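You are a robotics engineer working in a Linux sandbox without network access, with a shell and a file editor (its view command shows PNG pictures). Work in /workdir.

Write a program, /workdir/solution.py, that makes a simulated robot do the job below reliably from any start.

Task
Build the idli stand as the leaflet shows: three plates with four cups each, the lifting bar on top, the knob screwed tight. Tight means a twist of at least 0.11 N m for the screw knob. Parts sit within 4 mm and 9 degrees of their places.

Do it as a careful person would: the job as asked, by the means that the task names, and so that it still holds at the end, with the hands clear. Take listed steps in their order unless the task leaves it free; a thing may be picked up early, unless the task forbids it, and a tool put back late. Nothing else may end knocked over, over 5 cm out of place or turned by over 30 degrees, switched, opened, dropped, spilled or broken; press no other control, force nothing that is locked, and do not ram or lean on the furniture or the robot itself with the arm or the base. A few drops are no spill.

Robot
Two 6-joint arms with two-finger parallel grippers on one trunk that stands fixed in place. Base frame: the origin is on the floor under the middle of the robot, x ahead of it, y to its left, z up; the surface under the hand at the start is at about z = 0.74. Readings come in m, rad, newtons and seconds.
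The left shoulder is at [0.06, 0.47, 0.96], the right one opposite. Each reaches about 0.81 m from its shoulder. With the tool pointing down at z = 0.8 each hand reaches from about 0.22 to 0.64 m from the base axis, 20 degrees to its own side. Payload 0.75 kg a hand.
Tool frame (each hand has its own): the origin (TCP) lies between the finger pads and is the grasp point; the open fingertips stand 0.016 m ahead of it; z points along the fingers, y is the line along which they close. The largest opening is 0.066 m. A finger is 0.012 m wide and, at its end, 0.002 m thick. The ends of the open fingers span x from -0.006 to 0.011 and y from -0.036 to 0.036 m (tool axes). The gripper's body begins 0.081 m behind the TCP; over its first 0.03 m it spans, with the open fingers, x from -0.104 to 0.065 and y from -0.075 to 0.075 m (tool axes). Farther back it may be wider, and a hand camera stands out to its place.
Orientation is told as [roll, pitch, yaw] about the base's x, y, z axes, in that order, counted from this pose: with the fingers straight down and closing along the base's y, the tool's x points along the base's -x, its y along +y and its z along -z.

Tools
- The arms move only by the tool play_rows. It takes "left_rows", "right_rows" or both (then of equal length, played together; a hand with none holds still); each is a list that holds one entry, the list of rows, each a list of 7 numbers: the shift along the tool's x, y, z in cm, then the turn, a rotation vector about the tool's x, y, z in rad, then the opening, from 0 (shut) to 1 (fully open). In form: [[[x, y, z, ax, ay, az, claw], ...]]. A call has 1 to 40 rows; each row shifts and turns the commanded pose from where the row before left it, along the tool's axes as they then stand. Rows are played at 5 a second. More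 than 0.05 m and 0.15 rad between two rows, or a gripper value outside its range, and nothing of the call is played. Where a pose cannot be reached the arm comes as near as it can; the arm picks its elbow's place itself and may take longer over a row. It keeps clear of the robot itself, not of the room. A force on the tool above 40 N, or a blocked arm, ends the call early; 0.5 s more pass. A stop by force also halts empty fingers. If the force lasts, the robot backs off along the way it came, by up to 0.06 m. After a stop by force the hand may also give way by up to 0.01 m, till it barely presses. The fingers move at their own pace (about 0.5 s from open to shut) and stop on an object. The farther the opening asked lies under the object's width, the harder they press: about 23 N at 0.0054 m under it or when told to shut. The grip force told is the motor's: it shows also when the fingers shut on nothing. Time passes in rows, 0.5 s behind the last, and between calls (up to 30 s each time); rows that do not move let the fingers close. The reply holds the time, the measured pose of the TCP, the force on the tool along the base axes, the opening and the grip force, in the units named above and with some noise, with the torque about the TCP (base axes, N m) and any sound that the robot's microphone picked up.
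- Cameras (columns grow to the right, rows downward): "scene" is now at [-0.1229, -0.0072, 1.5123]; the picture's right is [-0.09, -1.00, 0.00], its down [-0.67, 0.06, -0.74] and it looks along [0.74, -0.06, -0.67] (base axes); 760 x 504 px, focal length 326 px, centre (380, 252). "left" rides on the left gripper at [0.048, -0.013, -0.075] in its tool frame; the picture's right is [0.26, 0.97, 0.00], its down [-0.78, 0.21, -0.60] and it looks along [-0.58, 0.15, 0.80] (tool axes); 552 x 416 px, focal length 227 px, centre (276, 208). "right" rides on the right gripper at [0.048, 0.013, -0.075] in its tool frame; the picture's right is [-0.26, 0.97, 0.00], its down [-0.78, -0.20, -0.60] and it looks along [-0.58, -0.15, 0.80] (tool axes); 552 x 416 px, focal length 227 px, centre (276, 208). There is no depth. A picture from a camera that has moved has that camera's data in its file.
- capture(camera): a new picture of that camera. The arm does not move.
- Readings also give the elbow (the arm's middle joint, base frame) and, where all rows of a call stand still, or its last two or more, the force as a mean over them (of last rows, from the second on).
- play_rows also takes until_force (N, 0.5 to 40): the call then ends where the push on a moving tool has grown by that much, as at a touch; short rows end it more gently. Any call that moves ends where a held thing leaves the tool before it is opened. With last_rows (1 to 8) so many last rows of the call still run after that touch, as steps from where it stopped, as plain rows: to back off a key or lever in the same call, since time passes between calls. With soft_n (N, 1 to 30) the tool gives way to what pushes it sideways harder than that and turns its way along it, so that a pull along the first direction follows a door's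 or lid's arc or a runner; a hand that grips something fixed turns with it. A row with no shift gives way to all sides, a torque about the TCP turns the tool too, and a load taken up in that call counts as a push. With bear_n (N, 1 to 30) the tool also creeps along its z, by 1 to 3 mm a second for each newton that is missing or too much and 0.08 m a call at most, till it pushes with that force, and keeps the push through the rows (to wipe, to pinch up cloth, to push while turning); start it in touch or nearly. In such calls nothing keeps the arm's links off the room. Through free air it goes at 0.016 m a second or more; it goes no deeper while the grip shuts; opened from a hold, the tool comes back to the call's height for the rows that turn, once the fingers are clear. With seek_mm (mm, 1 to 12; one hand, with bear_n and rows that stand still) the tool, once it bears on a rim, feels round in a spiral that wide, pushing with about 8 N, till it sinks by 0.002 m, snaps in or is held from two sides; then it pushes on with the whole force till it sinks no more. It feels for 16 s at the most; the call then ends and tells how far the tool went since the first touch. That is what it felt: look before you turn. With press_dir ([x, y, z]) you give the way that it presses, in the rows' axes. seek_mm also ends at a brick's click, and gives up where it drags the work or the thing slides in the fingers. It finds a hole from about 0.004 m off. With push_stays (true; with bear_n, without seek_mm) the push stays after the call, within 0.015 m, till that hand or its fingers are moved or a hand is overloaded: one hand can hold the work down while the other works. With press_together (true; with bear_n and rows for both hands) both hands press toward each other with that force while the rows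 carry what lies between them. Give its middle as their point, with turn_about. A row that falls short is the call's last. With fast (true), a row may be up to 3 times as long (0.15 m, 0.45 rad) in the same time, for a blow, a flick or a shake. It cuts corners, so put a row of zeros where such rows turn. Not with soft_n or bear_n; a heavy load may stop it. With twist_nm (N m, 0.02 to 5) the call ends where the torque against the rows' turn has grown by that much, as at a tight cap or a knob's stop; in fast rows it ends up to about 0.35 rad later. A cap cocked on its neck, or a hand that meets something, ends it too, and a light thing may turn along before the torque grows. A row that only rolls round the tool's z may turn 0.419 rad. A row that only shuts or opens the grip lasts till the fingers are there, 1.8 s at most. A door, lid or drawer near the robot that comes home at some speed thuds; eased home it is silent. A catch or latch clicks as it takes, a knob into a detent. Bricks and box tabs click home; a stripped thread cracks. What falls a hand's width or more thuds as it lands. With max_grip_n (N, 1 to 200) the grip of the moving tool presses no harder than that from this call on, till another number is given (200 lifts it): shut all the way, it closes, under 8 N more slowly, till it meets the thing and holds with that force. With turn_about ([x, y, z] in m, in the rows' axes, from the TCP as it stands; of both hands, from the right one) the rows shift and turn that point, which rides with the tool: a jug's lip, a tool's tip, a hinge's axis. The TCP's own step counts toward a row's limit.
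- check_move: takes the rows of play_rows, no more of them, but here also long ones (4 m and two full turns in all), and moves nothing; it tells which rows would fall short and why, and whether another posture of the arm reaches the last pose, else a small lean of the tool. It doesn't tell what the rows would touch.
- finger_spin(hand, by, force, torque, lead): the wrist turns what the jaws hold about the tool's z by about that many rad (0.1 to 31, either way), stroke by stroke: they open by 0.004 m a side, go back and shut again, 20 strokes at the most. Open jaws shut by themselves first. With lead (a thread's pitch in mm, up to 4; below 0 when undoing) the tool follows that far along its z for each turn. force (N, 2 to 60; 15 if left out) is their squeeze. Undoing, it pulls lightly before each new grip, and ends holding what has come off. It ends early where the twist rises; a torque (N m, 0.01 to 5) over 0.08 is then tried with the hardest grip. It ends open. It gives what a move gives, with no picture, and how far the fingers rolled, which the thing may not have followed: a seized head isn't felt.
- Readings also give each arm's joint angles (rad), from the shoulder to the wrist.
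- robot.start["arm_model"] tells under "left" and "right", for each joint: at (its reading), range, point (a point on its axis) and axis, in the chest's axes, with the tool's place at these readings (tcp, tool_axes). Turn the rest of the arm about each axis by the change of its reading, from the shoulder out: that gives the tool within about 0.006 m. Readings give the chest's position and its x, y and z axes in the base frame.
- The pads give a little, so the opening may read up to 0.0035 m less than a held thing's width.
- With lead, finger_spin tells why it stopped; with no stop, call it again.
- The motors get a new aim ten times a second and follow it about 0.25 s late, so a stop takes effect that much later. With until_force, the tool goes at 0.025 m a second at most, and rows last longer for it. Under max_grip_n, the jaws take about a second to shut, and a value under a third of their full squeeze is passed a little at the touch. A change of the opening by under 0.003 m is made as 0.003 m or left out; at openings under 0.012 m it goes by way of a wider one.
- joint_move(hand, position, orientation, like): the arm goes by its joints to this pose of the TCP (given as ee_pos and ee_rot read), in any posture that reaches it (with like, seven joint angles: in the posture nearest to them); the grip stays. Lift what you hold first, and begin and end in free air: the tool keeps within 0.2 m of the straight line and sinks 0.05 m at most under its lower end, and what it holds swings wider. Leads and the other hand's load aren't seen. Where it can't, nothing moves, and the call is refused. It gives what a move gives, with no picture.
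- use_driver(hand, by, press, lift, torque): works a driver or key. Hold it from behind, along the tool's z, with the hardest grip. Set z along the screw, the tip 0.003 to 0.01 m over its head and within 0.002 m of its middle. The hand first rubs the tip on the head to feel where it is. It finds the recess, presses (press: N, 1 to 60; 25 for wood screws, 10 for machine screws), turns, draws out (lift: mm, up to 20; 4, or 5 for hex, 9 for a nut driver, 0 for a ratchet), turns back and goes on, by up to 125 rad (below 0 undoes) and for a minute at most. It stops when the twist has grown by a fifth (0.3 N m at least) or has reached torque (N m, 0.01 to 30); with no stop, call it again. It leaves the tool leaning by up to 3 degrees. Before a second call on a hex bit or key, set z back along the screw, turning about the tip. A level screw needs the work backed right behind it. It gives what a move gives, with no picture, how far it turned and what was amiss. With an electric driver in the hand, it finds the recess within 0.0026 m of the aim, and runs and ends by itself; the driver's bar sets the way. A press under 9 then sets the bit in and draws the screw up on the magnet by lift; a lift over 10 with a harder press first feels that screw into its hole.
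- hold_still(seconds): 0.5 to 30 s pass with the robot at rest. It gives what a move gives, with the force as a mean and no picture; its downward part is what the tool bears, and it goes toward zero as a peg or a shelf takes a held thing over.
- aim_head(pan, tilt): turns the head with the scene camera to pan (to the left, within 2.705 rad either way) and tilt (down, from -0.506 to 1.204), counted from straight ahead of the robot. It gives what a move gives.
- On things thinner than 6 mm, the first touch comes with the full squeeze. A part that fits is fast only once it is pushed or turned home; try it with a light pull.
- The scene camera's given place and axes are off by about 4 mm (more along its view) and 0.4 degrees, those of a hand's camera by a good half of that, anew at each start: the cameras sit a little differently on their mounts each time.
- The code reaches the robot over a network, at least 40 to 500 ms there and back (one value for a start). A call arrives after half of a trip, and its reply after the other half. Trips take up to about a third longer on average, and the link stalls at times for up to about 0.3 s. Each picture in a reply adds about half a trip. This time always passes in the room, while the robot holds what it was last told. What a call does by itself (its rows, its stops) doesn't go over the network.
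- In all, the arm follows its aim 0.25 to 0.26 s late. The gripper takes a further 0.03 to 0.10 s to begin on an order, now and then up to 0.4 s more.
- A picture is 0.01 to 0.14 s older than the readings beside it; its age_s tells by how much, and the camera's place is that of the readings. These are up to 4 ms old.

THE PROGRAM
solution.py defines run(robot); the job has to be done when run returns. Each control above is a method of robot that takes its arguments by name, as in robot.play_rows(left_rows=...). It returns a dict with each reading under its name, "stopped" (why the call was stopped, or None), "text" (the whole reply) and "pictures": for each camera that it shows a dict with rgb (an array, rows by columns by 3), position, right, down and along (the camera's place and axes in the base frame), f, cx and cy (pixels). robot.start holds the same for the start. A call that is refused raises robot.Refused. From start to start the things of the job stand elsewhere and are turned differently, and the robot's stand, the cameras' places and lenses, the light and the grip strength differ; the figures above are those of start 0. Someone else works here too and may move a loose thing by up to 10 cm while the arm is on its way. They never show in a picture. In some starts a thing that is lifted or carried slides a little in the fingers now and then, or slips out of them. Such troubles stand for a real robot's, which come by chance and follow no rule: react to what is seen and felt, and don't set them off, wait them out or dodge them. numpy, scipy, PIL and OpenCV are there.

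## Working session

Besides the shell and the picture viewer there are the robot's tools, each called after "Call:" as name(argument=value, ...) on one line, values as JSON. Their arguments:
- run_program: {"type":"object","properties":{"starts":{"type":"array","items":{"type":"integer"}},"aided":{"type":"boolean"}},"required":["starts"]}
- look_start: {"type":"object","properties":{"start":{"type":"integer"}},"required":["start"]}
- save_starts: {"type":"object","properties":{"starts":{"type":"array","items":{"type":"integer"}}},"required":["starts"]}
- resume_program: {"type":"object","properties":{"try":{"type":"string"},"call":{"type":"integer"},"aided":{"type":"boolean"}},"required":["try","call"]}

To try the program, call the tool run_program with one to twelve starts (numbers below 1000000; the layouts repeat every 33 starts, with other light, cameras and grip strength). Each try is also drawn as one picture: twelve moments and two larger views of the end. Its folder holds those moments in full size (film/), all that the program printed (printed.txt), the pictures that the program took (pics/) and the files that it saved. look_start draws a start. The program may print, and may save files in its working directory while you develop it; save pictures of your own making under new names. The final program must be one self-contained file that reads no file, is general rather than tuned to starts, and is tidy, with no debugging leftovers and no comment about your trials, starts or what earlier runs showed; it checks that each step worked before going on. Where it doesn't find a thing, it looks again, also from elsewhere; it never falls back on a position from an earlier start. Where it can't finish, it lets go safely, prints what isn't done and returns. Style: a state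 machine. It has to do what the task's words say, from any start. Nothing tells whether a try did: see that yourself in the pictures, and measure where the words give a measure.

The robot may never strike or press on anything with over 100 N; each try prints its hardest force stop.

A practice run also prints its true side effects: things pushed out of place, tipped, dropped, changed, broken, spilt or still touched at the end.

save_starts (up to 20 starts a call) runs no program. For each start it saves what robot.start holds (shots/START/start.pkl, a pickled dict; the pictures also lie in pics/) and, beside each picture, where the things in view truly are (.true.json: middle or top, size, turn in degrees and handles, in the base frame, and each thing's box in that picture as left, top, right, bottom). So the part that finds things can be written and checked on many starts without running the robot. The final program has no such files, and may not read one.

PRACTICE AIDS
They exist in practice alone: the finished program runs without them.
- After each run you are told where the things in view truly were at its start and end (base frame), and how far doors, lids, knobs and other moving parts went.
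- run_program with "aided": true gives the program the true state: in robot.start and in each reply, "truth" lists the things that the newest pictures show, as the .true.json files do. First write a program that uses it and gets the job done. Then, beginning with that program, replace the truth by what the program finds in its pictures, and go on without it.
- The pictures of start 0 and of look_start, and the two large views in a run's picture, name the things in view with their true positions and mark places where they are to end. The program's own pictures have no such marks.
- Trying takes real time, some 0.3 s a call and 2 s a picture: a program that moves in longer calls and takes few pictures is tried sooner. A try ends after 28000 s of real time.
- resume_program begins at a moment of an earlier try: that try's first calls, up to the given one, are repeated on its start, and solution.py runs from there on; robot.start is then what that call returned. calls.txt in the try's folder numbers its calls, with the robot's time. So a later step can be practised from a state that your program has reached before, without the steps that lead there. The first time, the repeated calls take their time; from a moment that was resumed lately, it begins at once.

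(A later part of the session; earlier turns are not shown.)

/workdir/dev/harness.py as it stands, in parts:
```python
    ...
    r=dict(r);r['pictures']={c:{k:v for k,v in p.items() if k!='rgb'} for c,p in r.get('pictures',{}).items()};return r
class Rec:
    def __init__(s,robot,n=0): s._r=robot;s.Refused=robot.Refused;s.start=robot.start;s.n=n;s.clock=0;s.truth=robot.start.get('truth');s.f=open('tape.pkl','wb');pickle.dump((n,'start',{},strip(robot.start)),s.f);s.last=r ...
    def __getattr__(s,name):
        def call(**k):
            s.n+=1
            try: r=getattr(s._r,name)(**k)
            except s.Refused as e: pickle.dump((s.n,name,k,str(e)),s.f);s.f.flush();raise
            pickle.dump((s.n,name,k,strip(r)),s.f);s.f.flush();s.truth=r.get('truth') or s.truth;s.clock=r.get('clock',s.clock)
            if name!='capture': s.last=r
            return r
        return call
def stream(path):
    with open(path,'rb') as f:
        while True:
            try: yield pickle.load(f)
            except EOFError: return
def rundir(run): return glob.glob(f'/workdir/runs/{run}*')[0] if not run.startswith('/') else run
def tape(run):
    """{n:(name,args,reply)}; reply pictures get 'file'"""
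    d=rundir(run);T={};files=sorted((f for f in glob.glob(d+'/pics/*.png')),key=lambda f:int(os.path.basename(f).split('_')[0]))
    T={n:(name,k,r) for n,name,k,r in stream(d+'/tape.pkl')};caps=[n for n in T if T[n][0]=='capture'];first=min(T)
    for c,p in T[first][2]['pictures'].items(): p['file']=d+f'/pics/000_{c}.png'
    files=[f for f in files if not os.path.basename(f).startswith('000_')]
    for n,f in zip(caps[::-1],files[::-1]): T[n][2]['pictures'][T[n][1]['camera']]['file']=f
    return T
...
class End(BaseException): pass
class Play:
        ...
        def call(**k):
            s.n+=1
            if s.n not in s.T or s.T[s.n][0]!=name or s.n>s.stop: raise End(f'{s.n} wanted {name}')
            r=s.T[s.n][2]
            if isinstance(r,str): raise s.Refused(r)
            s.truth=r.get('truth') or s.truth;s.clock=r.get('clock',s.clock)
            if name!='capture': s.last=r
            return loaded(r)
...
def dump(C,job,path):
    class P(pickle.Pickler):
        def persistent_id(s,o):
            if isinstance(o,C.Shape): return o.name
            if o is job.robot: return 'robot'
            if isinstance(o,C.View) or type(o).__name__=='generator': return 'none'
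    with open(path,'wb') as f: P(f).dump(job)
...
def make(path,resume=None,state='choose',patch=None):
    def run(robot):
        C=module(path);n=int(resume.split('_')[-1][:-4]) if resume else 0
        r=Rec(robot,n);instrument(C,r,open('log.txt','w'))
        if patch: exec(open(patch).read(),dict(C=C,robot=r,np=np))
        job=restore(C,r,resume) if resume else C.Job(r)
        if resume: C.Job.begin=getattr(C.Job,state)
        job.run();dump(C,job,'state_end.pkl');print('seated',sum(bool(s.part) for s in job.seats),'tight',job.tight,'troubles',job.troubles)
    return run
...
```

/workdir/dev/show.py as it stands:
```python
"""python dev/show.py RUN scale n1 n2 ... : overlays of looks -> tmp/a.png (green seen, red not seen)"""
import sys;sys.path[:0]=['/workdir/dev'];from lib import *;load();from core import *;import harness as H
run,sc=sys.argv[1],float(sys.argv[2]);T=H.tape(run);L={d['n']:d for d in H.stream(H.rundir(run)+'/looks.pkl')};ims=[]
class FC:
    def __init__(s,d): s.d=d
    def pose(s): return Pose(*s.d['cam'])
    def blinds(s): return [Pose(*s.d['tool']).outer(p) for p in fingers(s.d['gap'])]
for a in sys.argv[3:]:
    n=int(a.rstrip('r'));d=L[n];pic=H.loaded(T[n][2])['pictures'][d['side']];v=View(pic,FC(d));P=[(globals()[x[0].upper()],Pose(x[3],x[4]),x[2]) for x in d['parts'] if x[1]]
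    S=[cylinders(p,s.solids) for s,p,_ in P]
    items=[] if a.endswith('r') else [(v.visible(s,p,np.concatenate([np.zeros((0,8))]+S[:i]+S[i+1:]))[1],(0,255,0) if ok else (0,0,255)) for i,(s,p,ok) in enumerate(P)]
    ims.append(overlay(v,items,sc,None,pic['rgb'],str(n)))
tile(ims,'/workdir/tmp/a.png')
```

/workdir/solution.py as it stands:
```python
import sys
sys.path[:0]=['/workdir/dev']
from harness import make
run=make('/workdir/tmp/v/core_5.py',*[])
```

```bash
cd /workdir; grep -v "  move" runs/017_start3/log.txt | cut -c1-200 | head -75
```

```text
   4      8 begin -> survey cpu 0.0 
   7     17    look l P2:86/5.9 P1:87 P3:86 B4:62/1.5 K5:60/4.2
   9     22    look l P1:85/4.8 B4:54/1.8
  11     29    look l P3:84/4.2
  13     32    look l P2:89/1.5 P1:82 P3:67 B4:60
  15     36    look l P2:93/1.4 P1:81 S0:62 B4:58 K5:52/1.4
  18     44    look r C12:92/5.3 C9:85/2.9 C11:80/5.4 C10:85/7.0 C8:66/3.5
  20     50    look r C7:90/6.1 C6:83/3.0 C12:88/3.4 C9:74 C11:78/1.8 C14:63/2.5 C13:63/2.1
  22     58    look r S0:73/3.3 C6:96/2.7 C9:86/3.2 C11:80/1.9 C10:84/3.5 C8:72/1.3
  24     64    look r C8:98/1.6
  26     71    look r C13:83/5.2 C10:73 C9:71/2.2 c8?:48/1.8
  26     71 survey -> choose cpu 19.8 
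  26     71 choose -> find_stand cpu 0.0 
  30     84    look r S0:61/1.5 B4:50 C8:85/3.1 C15:71
  31     84    look r S0:64/1.7 B4:50 C8:82/1.4 C15:74
  31     84 find_stand -> choose cpu 2.1 
  31     84 choose -> search cpu 0.0 
  33     89    look r S0:81/2.6 C10:93/2.8 C8:87/1.9 C15:69/1.7 C16:62/1.4
  33     89 search -> choose cpu 0.5 
  33     89 choose -> search cpu 0.0 
  35     94 search -> choose cpu 7.6 
  35     94 choose -> search cpu 0.0 
  37    106    look r C7:88/2.6 C6:83/1.3 C12:75/1.4 C9:66/1.9 C11:61 C14:73/1.6 C10:58 C13:61 c8?:37/1.2
  37    106 search -> choose cpu 2.6 
  37    106 choose -> search cpu 0.0 
  39    111    look r C12:94/3.2 C9:87/2.1 C14:80/2.1 C10:80/2.6 C11:80/1.6 C13:68/1.2 C8:60 c15?:45/2.0
  39    111 search -> choose cpu 2.5 
  39    111 choose -> search cpu 0.0 
  41    117    look r C10:93/1.5 C15:82/3.9 C16:79/1.4 C8:82/2.0
  41    117 search -> choose cpu 2.4 
  41    117 choose -> search cpu 0.0 
  43    125    look r C7:90/2.1 C6:72/2.2 c14?:44/2.4 c11?:53 c13?:50/1.2
  43    125 search -> choose cpu 1.8 
  43    125 choose -> search cpu 0.0 
  45    130    look r C14:73/2.5 C12:78 C13:62 C9:76/1.2 C10:63 C16:60/1.8 c8?:52
  45    130 search -> choose cpu 2.2 
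  45    130 choose -> search cpu 0.0 
  47    136    look r C13:75/1.2 C16:83 C15:62
  47    136 search -> choose cpu 2.0 
  47    136 choose -> search cpu 0.0 
  49    142    look r S0:64/1.6 C11:82/3.4 C9:82 c12?:49 C8:69 C10:72/1.3 C15:63
  49    142 search -> choose cpu 2.4 
  49    142 choose -> search cpu 0.0 
  51    148    look r S0:77 C8:87/2.7 C10:87/2.4 C15:69
  51    148 search -> choose cpu 2.0 
  51    148 choose -> search cpu 0.0 
  53    154    look r S0:75/2.5 C8:93
  53    154 search -> choose cpu 1.7 
  53    154 choose -> search cpu 0.0 
  55    161    look r C8:83/1.5 C17:76/2.1 C15:60/1.3
  55    161 search -> choose cpu 0.4 
  55    161 choose -> fetch cpu 0.8 S0 at [0.458 0.017 0.74 ] tilt 0 left lean 57 worth 3.6 seat None
  58    173    look l S0:68/2.9 C17:72/2.1 c8?:48/1.3 c11?:24 c15?:46/1.6 c10?:19 c9?:47/1.2
  60    180 fetch -> slide cpu 0.6 gap 9.6 F [-8.3  6.2  2.8]
  65    191    look l S0:71/7.5 c11?:48 c8?:56 c9?:22 c10?:43 c6?:45/1.8
  68    203    look r S0:68/5.1 B4:65/2.6
  70    212    look r S0:67/2.6 B4:65 C8:64/1.6 c10?:50/1.3 K5:62/2.1
  73    223    look l S0:79/1.5 P1:83 b4?:35 C11:68/1.3 c9?:46/1.6 C8:62
  75    232    look l S0:61/1.2 C11:56/1.4 C17:70 c8?:49
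  75    232 slide -> choose cpu 2.4 gap 56.4 F [-2.4  1.   0.3] stand [0.334 0.004 0.74 ] -122.0
  75    232 choose -> fetch cpu 0.2 P1 at [0.519 0.209 0.749] tilt 0 left lean 55 worth 3.6 seat 0
  77    236    look l P1:86/2.1 B4:72 s0?:41 c17?:47
  80    246 fetch -> carry cpu 0.4 gap 21.2 F [ 1.2  0.4 -3.5]
  81    246    look l P1:54 S0:72/1.5 c17?:49
  83    254    look l P1:71
  84    254 carry -> thread cpu 1.4 gap 21.2 F [ 1.3 -1.8  0.3]
  89    269 thread -> square_up cpu 0.0 gap 20.8 F [ 3.  -1.1 -0.4]
  90    275 square_up -> lower cpu 0.0 
  93    282 lower -> verify cpu 0.0 
  94    282    look l S0:60/4.2 P1:69/2.2 c11?:48/2.0 c9?:46/2.0 c6?:32 C12:58/1.9
  94    282 verify -> choose cpu 0.4 miss 0.0 0.0mm 0.0deg
  94    282 choose -> fetch cpu 0.1 C11 at [ 0.312 -0.145  0.749] tilt 0 right lean 32 worth 3.4 seat 4
  97    295    look r C11:81/1.7 C6:75/1.6 C9:63/1.9 c12?:40 c10?:51 C17:60/1.3 C14:60
 100    304 fetch -> carry cpu 0.6 gap 48.0 F [ 0.6  0.  -3.9]
 101    304    look r C11:73 C6:72/2.2 C8:59 c7?:32/1.7 c12?:48 C14:74 C13:58
```

```bash
cd /workdir && python - <<'EOF'
p='/workdir/dev/harness.py';s=open(p).read()
s=s.replace("""        def call(**k):
            s.n+=1
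            try: r=getattr(s._r,name)(**k)""","""        def call(**k):
            s.n+=1
            if s.n-s.n0>LIMIT['calls'] or time.time()-s.t0>LIMIT['secs']: raise End('watchdog')
            try: r=getattr(s._r,name)(**k)""")
s=s.replace("s._r=robot;s.Refused","s.n0=n;s.t0=time.time();s._r=robot;s.Refused")
s=s.replace("class Rec:","LIMIT=dict(calls=800,secs=2400,troubles=7)\nclass Rec:")
s=s.replace("        job.run();dump(C,job,'state_end.pkl');print('seated'","        C.PATIENCE=job.troubles+LIMIT['troubles']\n        try: job.run()\n        except End as e: print('END',e)\n        dump(C,job,'state_end.pkl');print('seated'")
s=s.replace("'troubles',job.troubles)","'troubles',job.troubles,'real',round(time.time()-r.t0),'cpu',round(time.process_time()))")
open(p,'w').write(s)
EOF
du -sh runs/017*; df -h /workdir | tail -1; grep -v "  move" runs/017_start3/log.txt | cut -c1-200 | sed -n 76,110p; python dev/show.py 017_start3 1.5 94 97 101 104
```

```text
270M	runs/017_start3
26M	runs/017_start4
236M	runs/017_start6
2.8G	runs/017_start7
/dev/vda        252G  5.5G   76G   7% /
 103    316    look r P1:83/3.3 C11:86 c6?:40 c8?:33 c17?:44
 103    316 carry -> lower cpu 4.4 gap 48.0 F [-2.9 -8.5  0.5]
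 107    327 lower -> verify cpu 0.0 
 108    327    look r S0:82/1.3 P1:80 B4:65 C11:74/3.6 C6:62/1.6 c8?:22 c17?:45
 108    327 verify RAISED Trouble('the cup does not sit right')
 110    333 recover -> choose cpu 0.0 
 110    333 choose -> search cpu 0.0 
 114    351    look l P1:78/1.6 B4:45/1.5 C11:64/7.7 c8?:49
 114    351 search -> choose cpu 0.6 
 114    351 choose -> search cpu 0.0 
 116    354    look l S0:62/1.6 P1:68 b4?:29
 116    354 search -> choose cpu 2.0 
 116    354 choose -> search cpu 0.0 
 118    361 search -> choose cpu 7.6 
 118    361 choose -> search cpu 0.0 
 120    372    look r C7:88 C6:84 C12:76 C9:59 C14:73/1.7 C10:65 C13:63 c8?:43/1.3
 120    372 search -> choose cpu 2.3 
 120    372 choose -> search cpu 0.0 
 122    377    look r P1:97 C12:92/2.4 C9:87/2.6 C14:82/1.9 C10:83/1.7 C13:73 c15?:43
 122    377 search -> choose cpu 2.6 
 122    377 choose -> search cpu 0.0 
 124    384    look r C10:97/2.2 C15:82 C8:79 C16:79 C17:63/2.1
 124    384 search -> choose cpu 2.4 
 124    384 choose -> search cpu 0.0 
 126    391    look r C7:90/1.6 C6:73/1.6 c14?:47 c13?:47
 126    391 search -> choose cpu 1.8 
 126    391 choose -> search cpu 0.0 
 128    396    look r C14:73/2.4 C12:77/1.8 C13:70 C9:78 C10:65 C16:61 C8:61
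 128    396 search -> choose cpu 2.4 
 128    396 choose -> search cpu 0.0 
 130    402    look r C13:61 C16:83 C15:64
 130    402 search -> choose cpu 1.9 
 130    402 choose -> search cpu 0.0 
 132    408    look r S0:66/1.4 P1:85 C9:84 c12?:44 C8:64 C10:70 C15:63
 132    408 search -> choose cpu 2.6 Traceback (most recent call last):
  File "/workdir/dev/show.py", line 9, in <module>
    n=int(a.rstrip('r'));d=L[n];pic=H.loaded(T[n][2])['pictures'][d['side']];v=View(pic,FC(d));P=[(globals()[x[0].upper()],Pose(x[3],x[4]),x[2]) for x in d['parts'] if x[1]]
                           ~^^^
KeyError: 104
```

```bash
cd /workdir && python dev/show.py 017_start3 1.5 97 103 108 114
```

```text
(no output)
```

View /workdir/tmp/a.png

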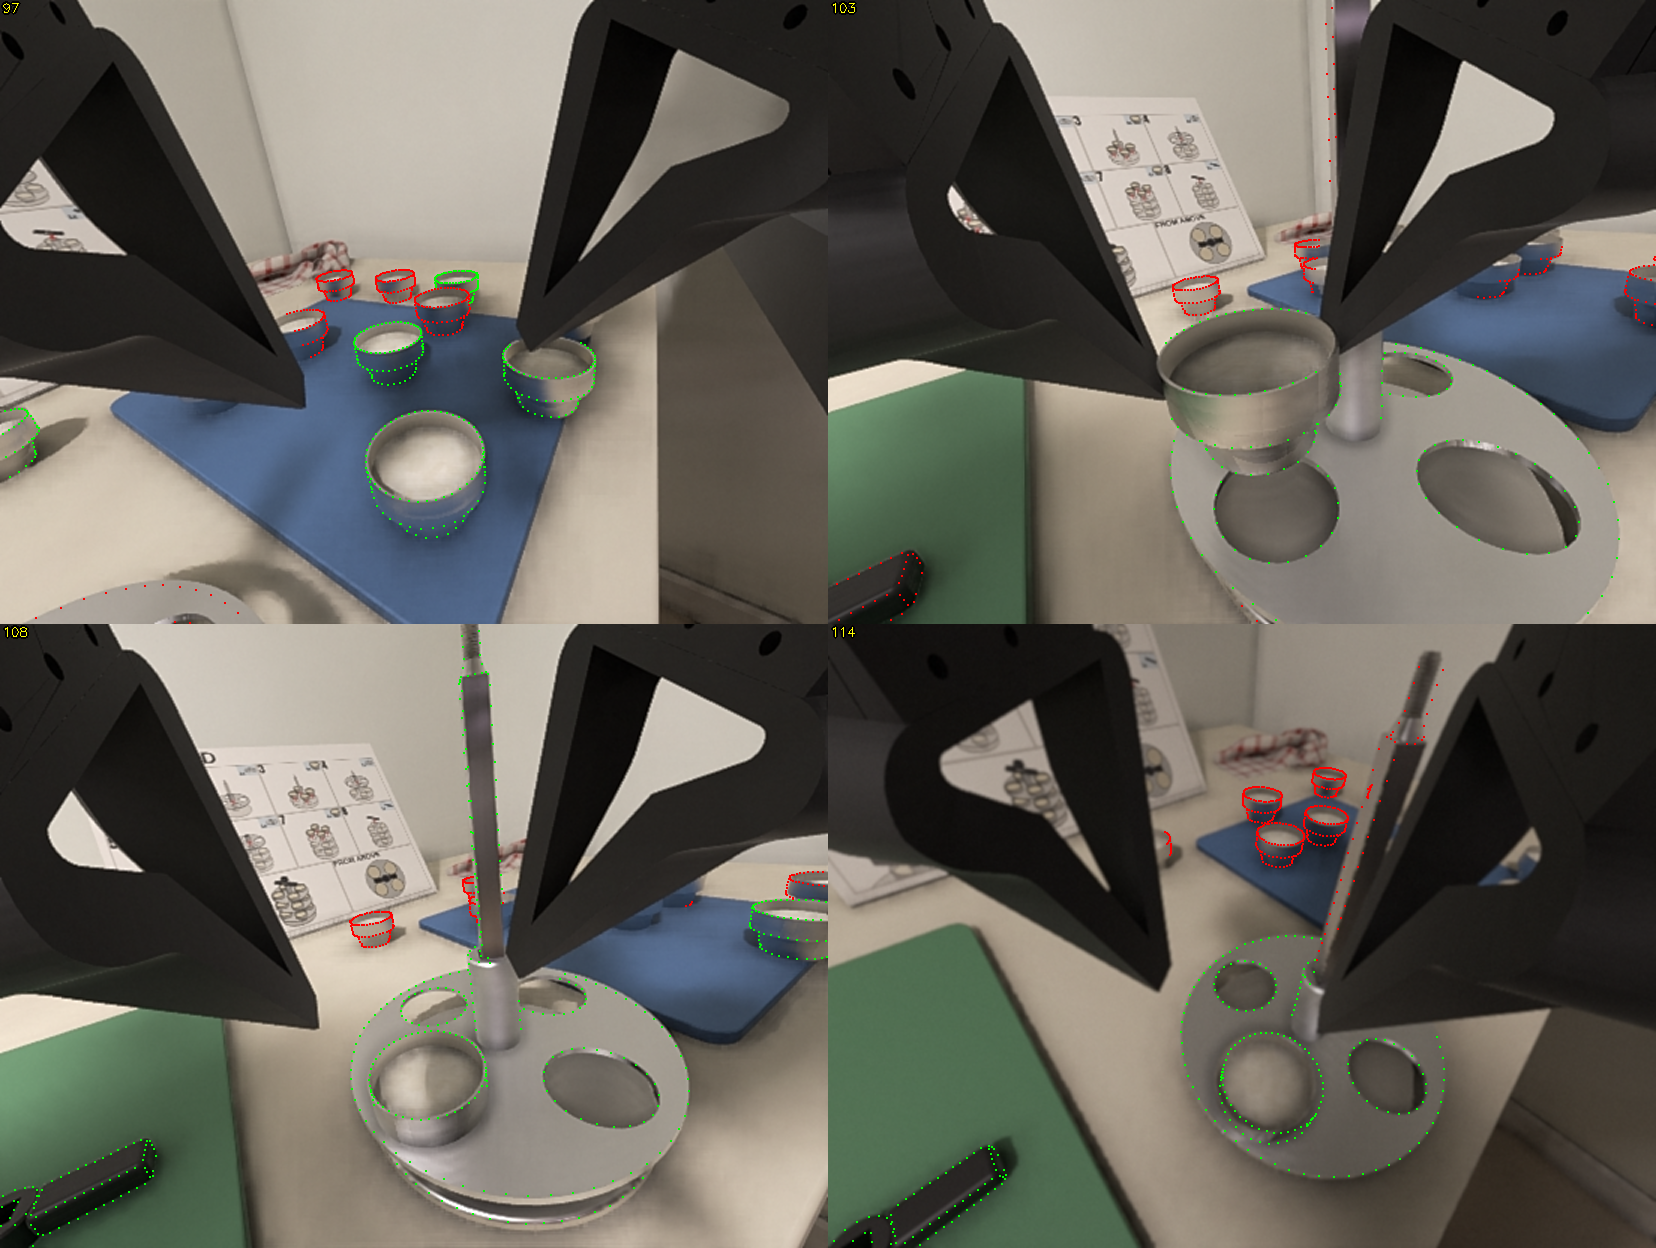

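```bash
cd /workdir && grep -v "  move\|search -> choose\|choose -> search" runs/017_start4/log.txt | cut -c1-170 | sed -n 11,75p; echo ======; grep -v "  move\|  look" runs/017_start7/log.txt | grep -v "search -> choose\|choose -> search"| cut -c1-150 | sed -n 3,62p
```

```text
  26     60    look r C13:84/4.3 C10:78 C16:66/3.1 C12:61 c9?:48/1.5
  26     60 survey -> choose cpu 19.4 
  26     60 choose -> find_stand cpu 0.0 
  30     69    look r S0:60/1.5 C12:88/3.5 C10:67 C17:66/2.4
  31     69    look r S0:63/1.5 C12:89/3.2 C10:67 C17:65
  31     69 find_stand -> choose cpu 2.3 
  33     74    look r C11:90/3.2 C13:68/1.2 c10?:55
  35     78    look r S0:60 C9:87/1.5 C12:89/2.8 C10:91 C13:77 C17:59/1.3
  37     81    look r C14:91/1.3 C7:70 c15?:56/10.6 C11:63/1.6 C13:67
  37     81 choose -> fetch cpu 0.8 S0 at [0.418 0.017 0.74 ] tilt 0 left lean 57 worth 3.6 seat None
  40     91    look l S0:53/3.6 c12?:46/4.1 c9?:42/2.2 c17?:29/3.9 c8?:30/3.1 c10?:22/3.1 c16?:36/6.3
  42     97 fetch -> slide cpu 0.7 gap 9.5 F [-4.6  5.1  1.9]
  47    105    look l S0:63/11.6 c9?:48/3.3 c8?:39/3.7 c12?:37/4.3 c10?:25/3.6 c6?:47/3.1 c15?:5/9.6
  50    116    look r s0?:-8 B4:62/2.0
  52    124    look r s0?:6 B4:63/1.5 C9:83/2.0 C12:72/1.3 C10:57/1.3 K5:66/3.7
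  55    134    look l s0?:7/7.2 P2:78/5.8 b4?:33/1.7 C8:63 C9:58/1.5 C6:69 c12?:52
  57    142    look l s0?:-1/5.9 c8?:47/2.3 c9?:47/2.0 c12?:24/1.8
  57    142 slide -> choose cpu 2.8 gap 56.4 F [-4.1  2.6  0.2] stand [0.333 0.003 0.74 ] -119.3
  57    142 choose -> fetch cpu 0.2 P2 at [0.521 0.21  0.749] tilt 0 left lean 55 worth 3.6 seat 0
  59    145    look l P2:80/2.8 B4:64 s0?:-7/1.4
  62    153 fetch -> carry cpu 0.3 gap 20.8 F [-0.1  0.3 -4.9]
  63    153    look l P2:51 s0?:-7
  64    155 carry RAISED Trouble('the left arm was stopped: stopped in row 5 (left hand): the held thing left the tool; the commanded pose is now the measured one')
  66    159 recover -> choose cpu 0.0 
  69    165    look l P3:81/1.5
  69    165 choose -> fetch cpu 0.4 P2 at [0.52  0.209 0.749] tilt 0 left lean 50 worth 3.4 seat 0
  71    172    look l P2:84 B4:64/1.5 P1:79 P3:59
  75    181 fetch -> carry cpu 0.5 gap 21.3 F [ 7.1 -7.  -4.2]
  76    181    look l P2:69 P1:73
  78    188    look l P2:60
  79    188 carry RAISED Trouble('the stand is not where it was')
  79    188 recover -> carry cpu 0.0 
  80    188    look l P2:63
  82    195    look l P2:50 C17:59/2.7 c16?:20/3.8
  82    195 carry -> set_down cpu 0.9 gap 21.3 F [ 0.8 -1.3  1.3]
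  86    203    look l P2:57/1.9 c17?:45/1.4 c16?:20/2.5
  86    203 set_down -> choose cpu 0.5 
  86    203 choose -> find_stand cpu 0.0 
  90    213    look r S0:71 P2:81/2.3 C9:94 C12:88/2.1 C10:58 C17:65
  91    213    look r S0:73 P2:82 C9:92 C12:89/2.1 C10:63 C17:65
  91    213 find_stand -> choose cpu 2.5 
  94    223    look l P2:65 c12?:50/1.5
  94    223 choose RAISED Trouble('the stand cannot be brought within reach')
  96    227 recover -> choose cpu 0.0 
  96    227 choose RAISED Trouble('the stand cannot be brought within reach')
  98    231 recover -> choose cpu 0.0 
  98    231 choose RAISED Trouble('the stand cannot be brought within reach')
 100    235 recover -> choose cpu 0.0 
 100    235 choose RAISED Trouble('the stand cannot be brought within reach')
 102    239 recover -> choose cpu 0.0 
 102    239 choose RAISED Trouble('the stand cannot be brought within reach')
 104    242 recover -> choose cpu 0.0 
 104    242 choose RAISED Trouble('the stand cannot be brought within reach')
 106    246 recover -> choose cpu 0.0 
 106    246 choose RAISED Trouble('the stand cannot be brought within reach')
 108    249 recover -> choose cpu 0.0 
 108    249 choose RAISED Trouble('the stand cannot be brought within reach')
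 110    253 recover -> choose cpu 0.0 
 110    253 choose RAISED Trouble('the stand cannot be brought within reach')
 112    257 recover -> choose cpu 0.0 
 112    257 choose RAISED Trouble('the stand cannot be brought within reach')
 114    260 recover -> choose cpu 0.0 
 114    260 choose RAISED Trouble('the stand cannot be brought within reach')
 116    263 recover -> choose cpu 0.0 
 116    263 choose RAISED Trouble('the stand cannot be brought within reach')
======
  26     68 choose -> find_stand cpu 0.0 
  31     77 find_stand -> choose cpu 2.2 
  37     91 choose -> fetch cpu 0.8 S0 at [ 0.402 -0.085  0.74 ] tilt 0 right lean 57 worth 3.4 seat None
  41    106 fetch -> slide cpu 0.8 gap 10.9 F [-3.4 -6.1  2.7]
  56    158 slide -> choose cpu 2.8 gap 65.9 F [-5.9  4.3  0.2] stand [ 0.348 -0.116  0.74 ] -39.8
  56    158 choose -> fetch cpu 0.8 S0 at [ 0.348 -0.116  0.74 ] tilt 0 right lean 57 worth 3.6 seat None
  61    177 fetch -> slide cpu 0.5 gap 9.7 F [-0.4 -1.7  4.4]
  75    215 slide -> choose cpu 2.3 gap 65.9 F [-3.2  3.4  0.3] stand [ 0.349 -0.116  0.74 ] 140.8
  75    215 choose -> fetch cpu 0.7 S0 at [ 0.349 -0.116  0.74 ] tilt 0 right lean 57 worth 3.6 seat None
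  80    234 fetch -> slide cpu 0.5 gap 9.7 F [ 3.  -0.2  5.3]
  94    272 slide -> choose cpu 2.2 gap 65.9 F [-4.   4.9 -0.5] stand [ 0.351 -0.117  0.74 ] 140.7
  94    272 choose -> fetch cpu 0.7 S0 at [ 0.351 -0.117  0.74 ] tilt 0 right lean 57 worth 3.6 seat None
  99    290 fetch -> slide cpu 0.4 gap 9.7 F [-0.1 -1.7  4.6]
 113    328 slide -> choose cpu 2.1 gap 65.9 F [-5.1  4.8 -0.1] stand [ 0.349 -0.116  0.74 ] 140.7
 113    328 choose -> fetch cpu 0.1 P1 at [0.518 0.1   0.749] tilt 0 left lean 55 worth 3.6 seat 0
 120    348 fetch RAISED Trouble('the left arm was stopped: stopped in row 6 (left hand): the held thing left the tool; the commanded pose is now the 
 122    353 recover -> choose cpu 0.0 
 125    359 choose -> fetch cpu 0.2 P1 at [0.517 0.101 0.749] tilt 0 left lean 55 worth 2.5 seat 0
 130    376 fetch -> carry cpu 0.3 gap 20.9 F [ 0.5  1.1 -4.5]
 134    384 carry -> thread cpu 1.3 gap 20.9 F [ 1.7 -2.3  0.1]
 141    398 thread -> square_up cpu 0.1 gap 20.9 F [ 1.7 -0.6  1.2]
 144    414 square_up -> lower cpu 0.1 
 147    421 lower -> verify cpu 0.0 
 148    421 verify -> choose cpu 0.7 miss 0.0 0.0mm 0.0deg
 148    421 choose -> fetch cpu 0.1 C8 at [ 0.388 -0.264  0.749] tilt 0 right lean 40 worth 3.6 seat 3
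 156    446 fetch -> carry cpu 1.0 gap 48.0 F [-0.7  0.  -3.5]
 159    455 carry -> lower cpu 1.4 gap 48.0 F [0.2 0.2 0.6]
 163    464 lower -> verify cpu 0.0 
 164    464 verify RAISED Trouble('the cup does not sit right')
 166    470 recover -> choose cpu 0.0 
 169    481 choose -> fetch cpu 1.5 C7 at [ 0.308 -0.264  0.749] tilt 1 right lean 30 worth 2.7 seat 3
 175    505 fetch -> carry cpu 0.8 gap 48.2 F [ 0.5  0.3 -3.6]
 178    514 carry -> lower cpu 1.0 gap 48.2 F [0.3 1.4 1.4]
 185    529 lower -> verify cpu 0.1 
 186    529 verify RAISED Trouble('the cup does not sit right')
 188    534 recover -> choose cpu 0.0 
 211    605 choose -> fetch cpu 0.2 C8 at [ 0.352 -0.07   0.749] tilt 5 right lean 30 worth 3.5 seat 3
 219    627 fetch -> carry cpu 0.5 gap 47.7 F [ 0.9  0.  -3.2]
 222    630 carry -> lower cpu 0.8 gap 47.7 F [-2.  -6.2  0.1]
 227    639 lower RAISED Trouble('the cup sticks 10 mm over its seat')
 228    642 recover -> carry cpu 0.0 
 231    644 carry -> lower cpu 0.5 gap 47.7 F [ 4.4  7.1 -3.3]
 235    652 lower RAISED Trouble('the cup sticks 14 mm over its seat')
 236    654 recover -> carry cpu 0.0 
 239    663 carry -> set_down cpu 1.1 gap 47.7 F [-0.1  1.  -0.2]
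 243    671 set_down -> choose cpu 1.7 
 245    676 choose -> fetch cpu 0.3 C8 at [ 0.382 -0.247  0.763] tilt 60 right lean 48 worth 2.9 seat 3
 247    684 fetch -> choose cpu 0.5 gap 65.7 F [-2.4 -1.   0.5]
 249    692 choose -> fetch cpu 0.2 C8 at [ 0.356 -0.266  0.753] tilt 1 right lean 32 worth 3.4 seat 3
 251    700 fetch -> choose cpu 0.4 gap 65.7 F [-2.3 -3.8  0.3]
 253    708 choose -> fetch cpu 0.2 C8 at [ 0.376 -0.251  0.764] tilt 52 right lean 40 worth 3.2 seat 3
 255    716 fetch -> choose cpu 0.4 gap 65.7 F [-3.5 -1.2  0.6]
 257    723 choose -> fetch cpu 0.2 C8 at [ 0.373 -0.252  0.766] tilt 49 right lean 40 worth 3.2 seat 3
 259    731 fetch -> choose cpu 0.4 gap 65.7 F [-3.  -0.3  0.1]
 261    738 choose -> fetch cpu 0.2 C8 at [ 0.373 -0.252  0.766] tilt 49 right lean 40 worth 3.2 seat 3
 263    746 fetch -> choose cpu 0.4 gap 65.7 F [-3.3 -2.5 -0.2]
 265    753 choose -> fetch cpu 0.2 C8 at [ 0.372 -0.252  0.766] tilt 48 right lean 40 worth 3.3 seat 3
 267    761 fetch -> choose cpu 0.5 gap 65.7 F [-1.   0.3  1.8]
 269    769 choose -> fetch cpu 0.2 C8 at [ 0.372 -0.252  0.766] tilt 48 right lean 40 worth 3.3 seat 3
 271    776 fetch -> choose cpu 0.5 gap 65.7 F [-2.5 -0.4  2.3]
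```

```bash
cd /workdir && cat > dev/moves.py <<'EOF'
"""python dev/moves.py RUN [n0 n1]: true jumps of things between calls"""
import sys;sys.path[:0]=['/workdir/dev'];import harness as H,numpy as np
n0,n1=(int(sys.argv[2]),int(sys.argv[3])) if len(sys.argv)>2 else (0,10**9);last={}
for n,name,k,r in H.stream(H.rundir(sys.argv[1])+'/tape.pkl'):
    if n>n1: break
    if isinstance(r,str) or not r.get('truth'): continue
    if n==0: print(r['truth'][0])
    for t in r['truth']:
        c=np.array(t['centre']);L=last.setdefault(t['name'],[])
        if not any(np.abs(c-o).max()<.0025 and (abs(y-t['yaw'])<3 or 'cup' in t['name']) for o,y in L):
            L.append((c,t['yaw']))
            if n>=n0 and n>0: print(n,name,t['name'],c,t['yaw'],t.get('size'),'L',r.get('left_ee_pos'),'R',r.get('right_ee_pos'))
EOF
python dev/moves.py 017_start4 38 100 | cut -c1-220
```

```text
{'name': 'idli stand', 'centre': [0.417, 0.012, 0.841], 'size': [0.14, 0.14, 0.202], 'yaw': 171.0, 'tilt': 0, 'foot_top_z': [0.74, 0.942]}
43 play_rows idli stand [0.34  0.007 0.841] 151.0 [0.14, 0.14, 0.202] L [0.3363, -0.0077, 0.8113] R [0.26, -0.4537, 1.0816]
44 play_rows idli stand [0.332 0.003 0.841] 150.0 [0.14, 0.14, 0.202] L [0.3284, -0.0121, 0.8112] R [0.26, -0.4537, 1.0817]
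49 play_rows idli stand [0.39  0.01  0.841] 150.0 [0.14, 0.14, 0.202] L [0.2704, 0.4473, 1.0814] R [0.3485, -0.0656, 0.9392]
62 play_rows idli plate [0.523 0.202 0.842] -79.0 [0.152, 0.152, 0.05] L [0.5275, 0.2078, 0.8674] R [0.259, -0.4525, 1.0773]
64 play_rows idli plate [0.521 0.203 0.774] -75.0 [0.152, 0.152, 0.05] L [0.5261, 0.2077, 0.9392] R [0.2589, -0.4525, 1.0773]
75 play_rows idli plate [0.523 0.202 0.845] -75.0 [0.152, 0.152, 0.05] L [0.5203, 0.2029, 0.8625] R [0.2591, -0.4526, 1.077]
77 play_rows idli plate [ 0.332 -0.002  0.98 ] -120.0 [0.152, 0.152, 0.05] L [0.3294, 0.0022, 0.997] R [0.259, -0.4526, 1.0772]
81 play_rows idli plate [0.526 0.024 0.836] -151.0 [0.152, 0.152, 0.05] L [0.5261, 0.0306, 0.8545] R [0.2589, -0.4526, 1.0773]
83 play_rows idli plate [0.527 0.027 0.768] -150.0 [0.152, 0.152, 0.05] L [0.5287, 0.0347, 0.7873] R [0.2589, -0.4526, 1.0773]
```

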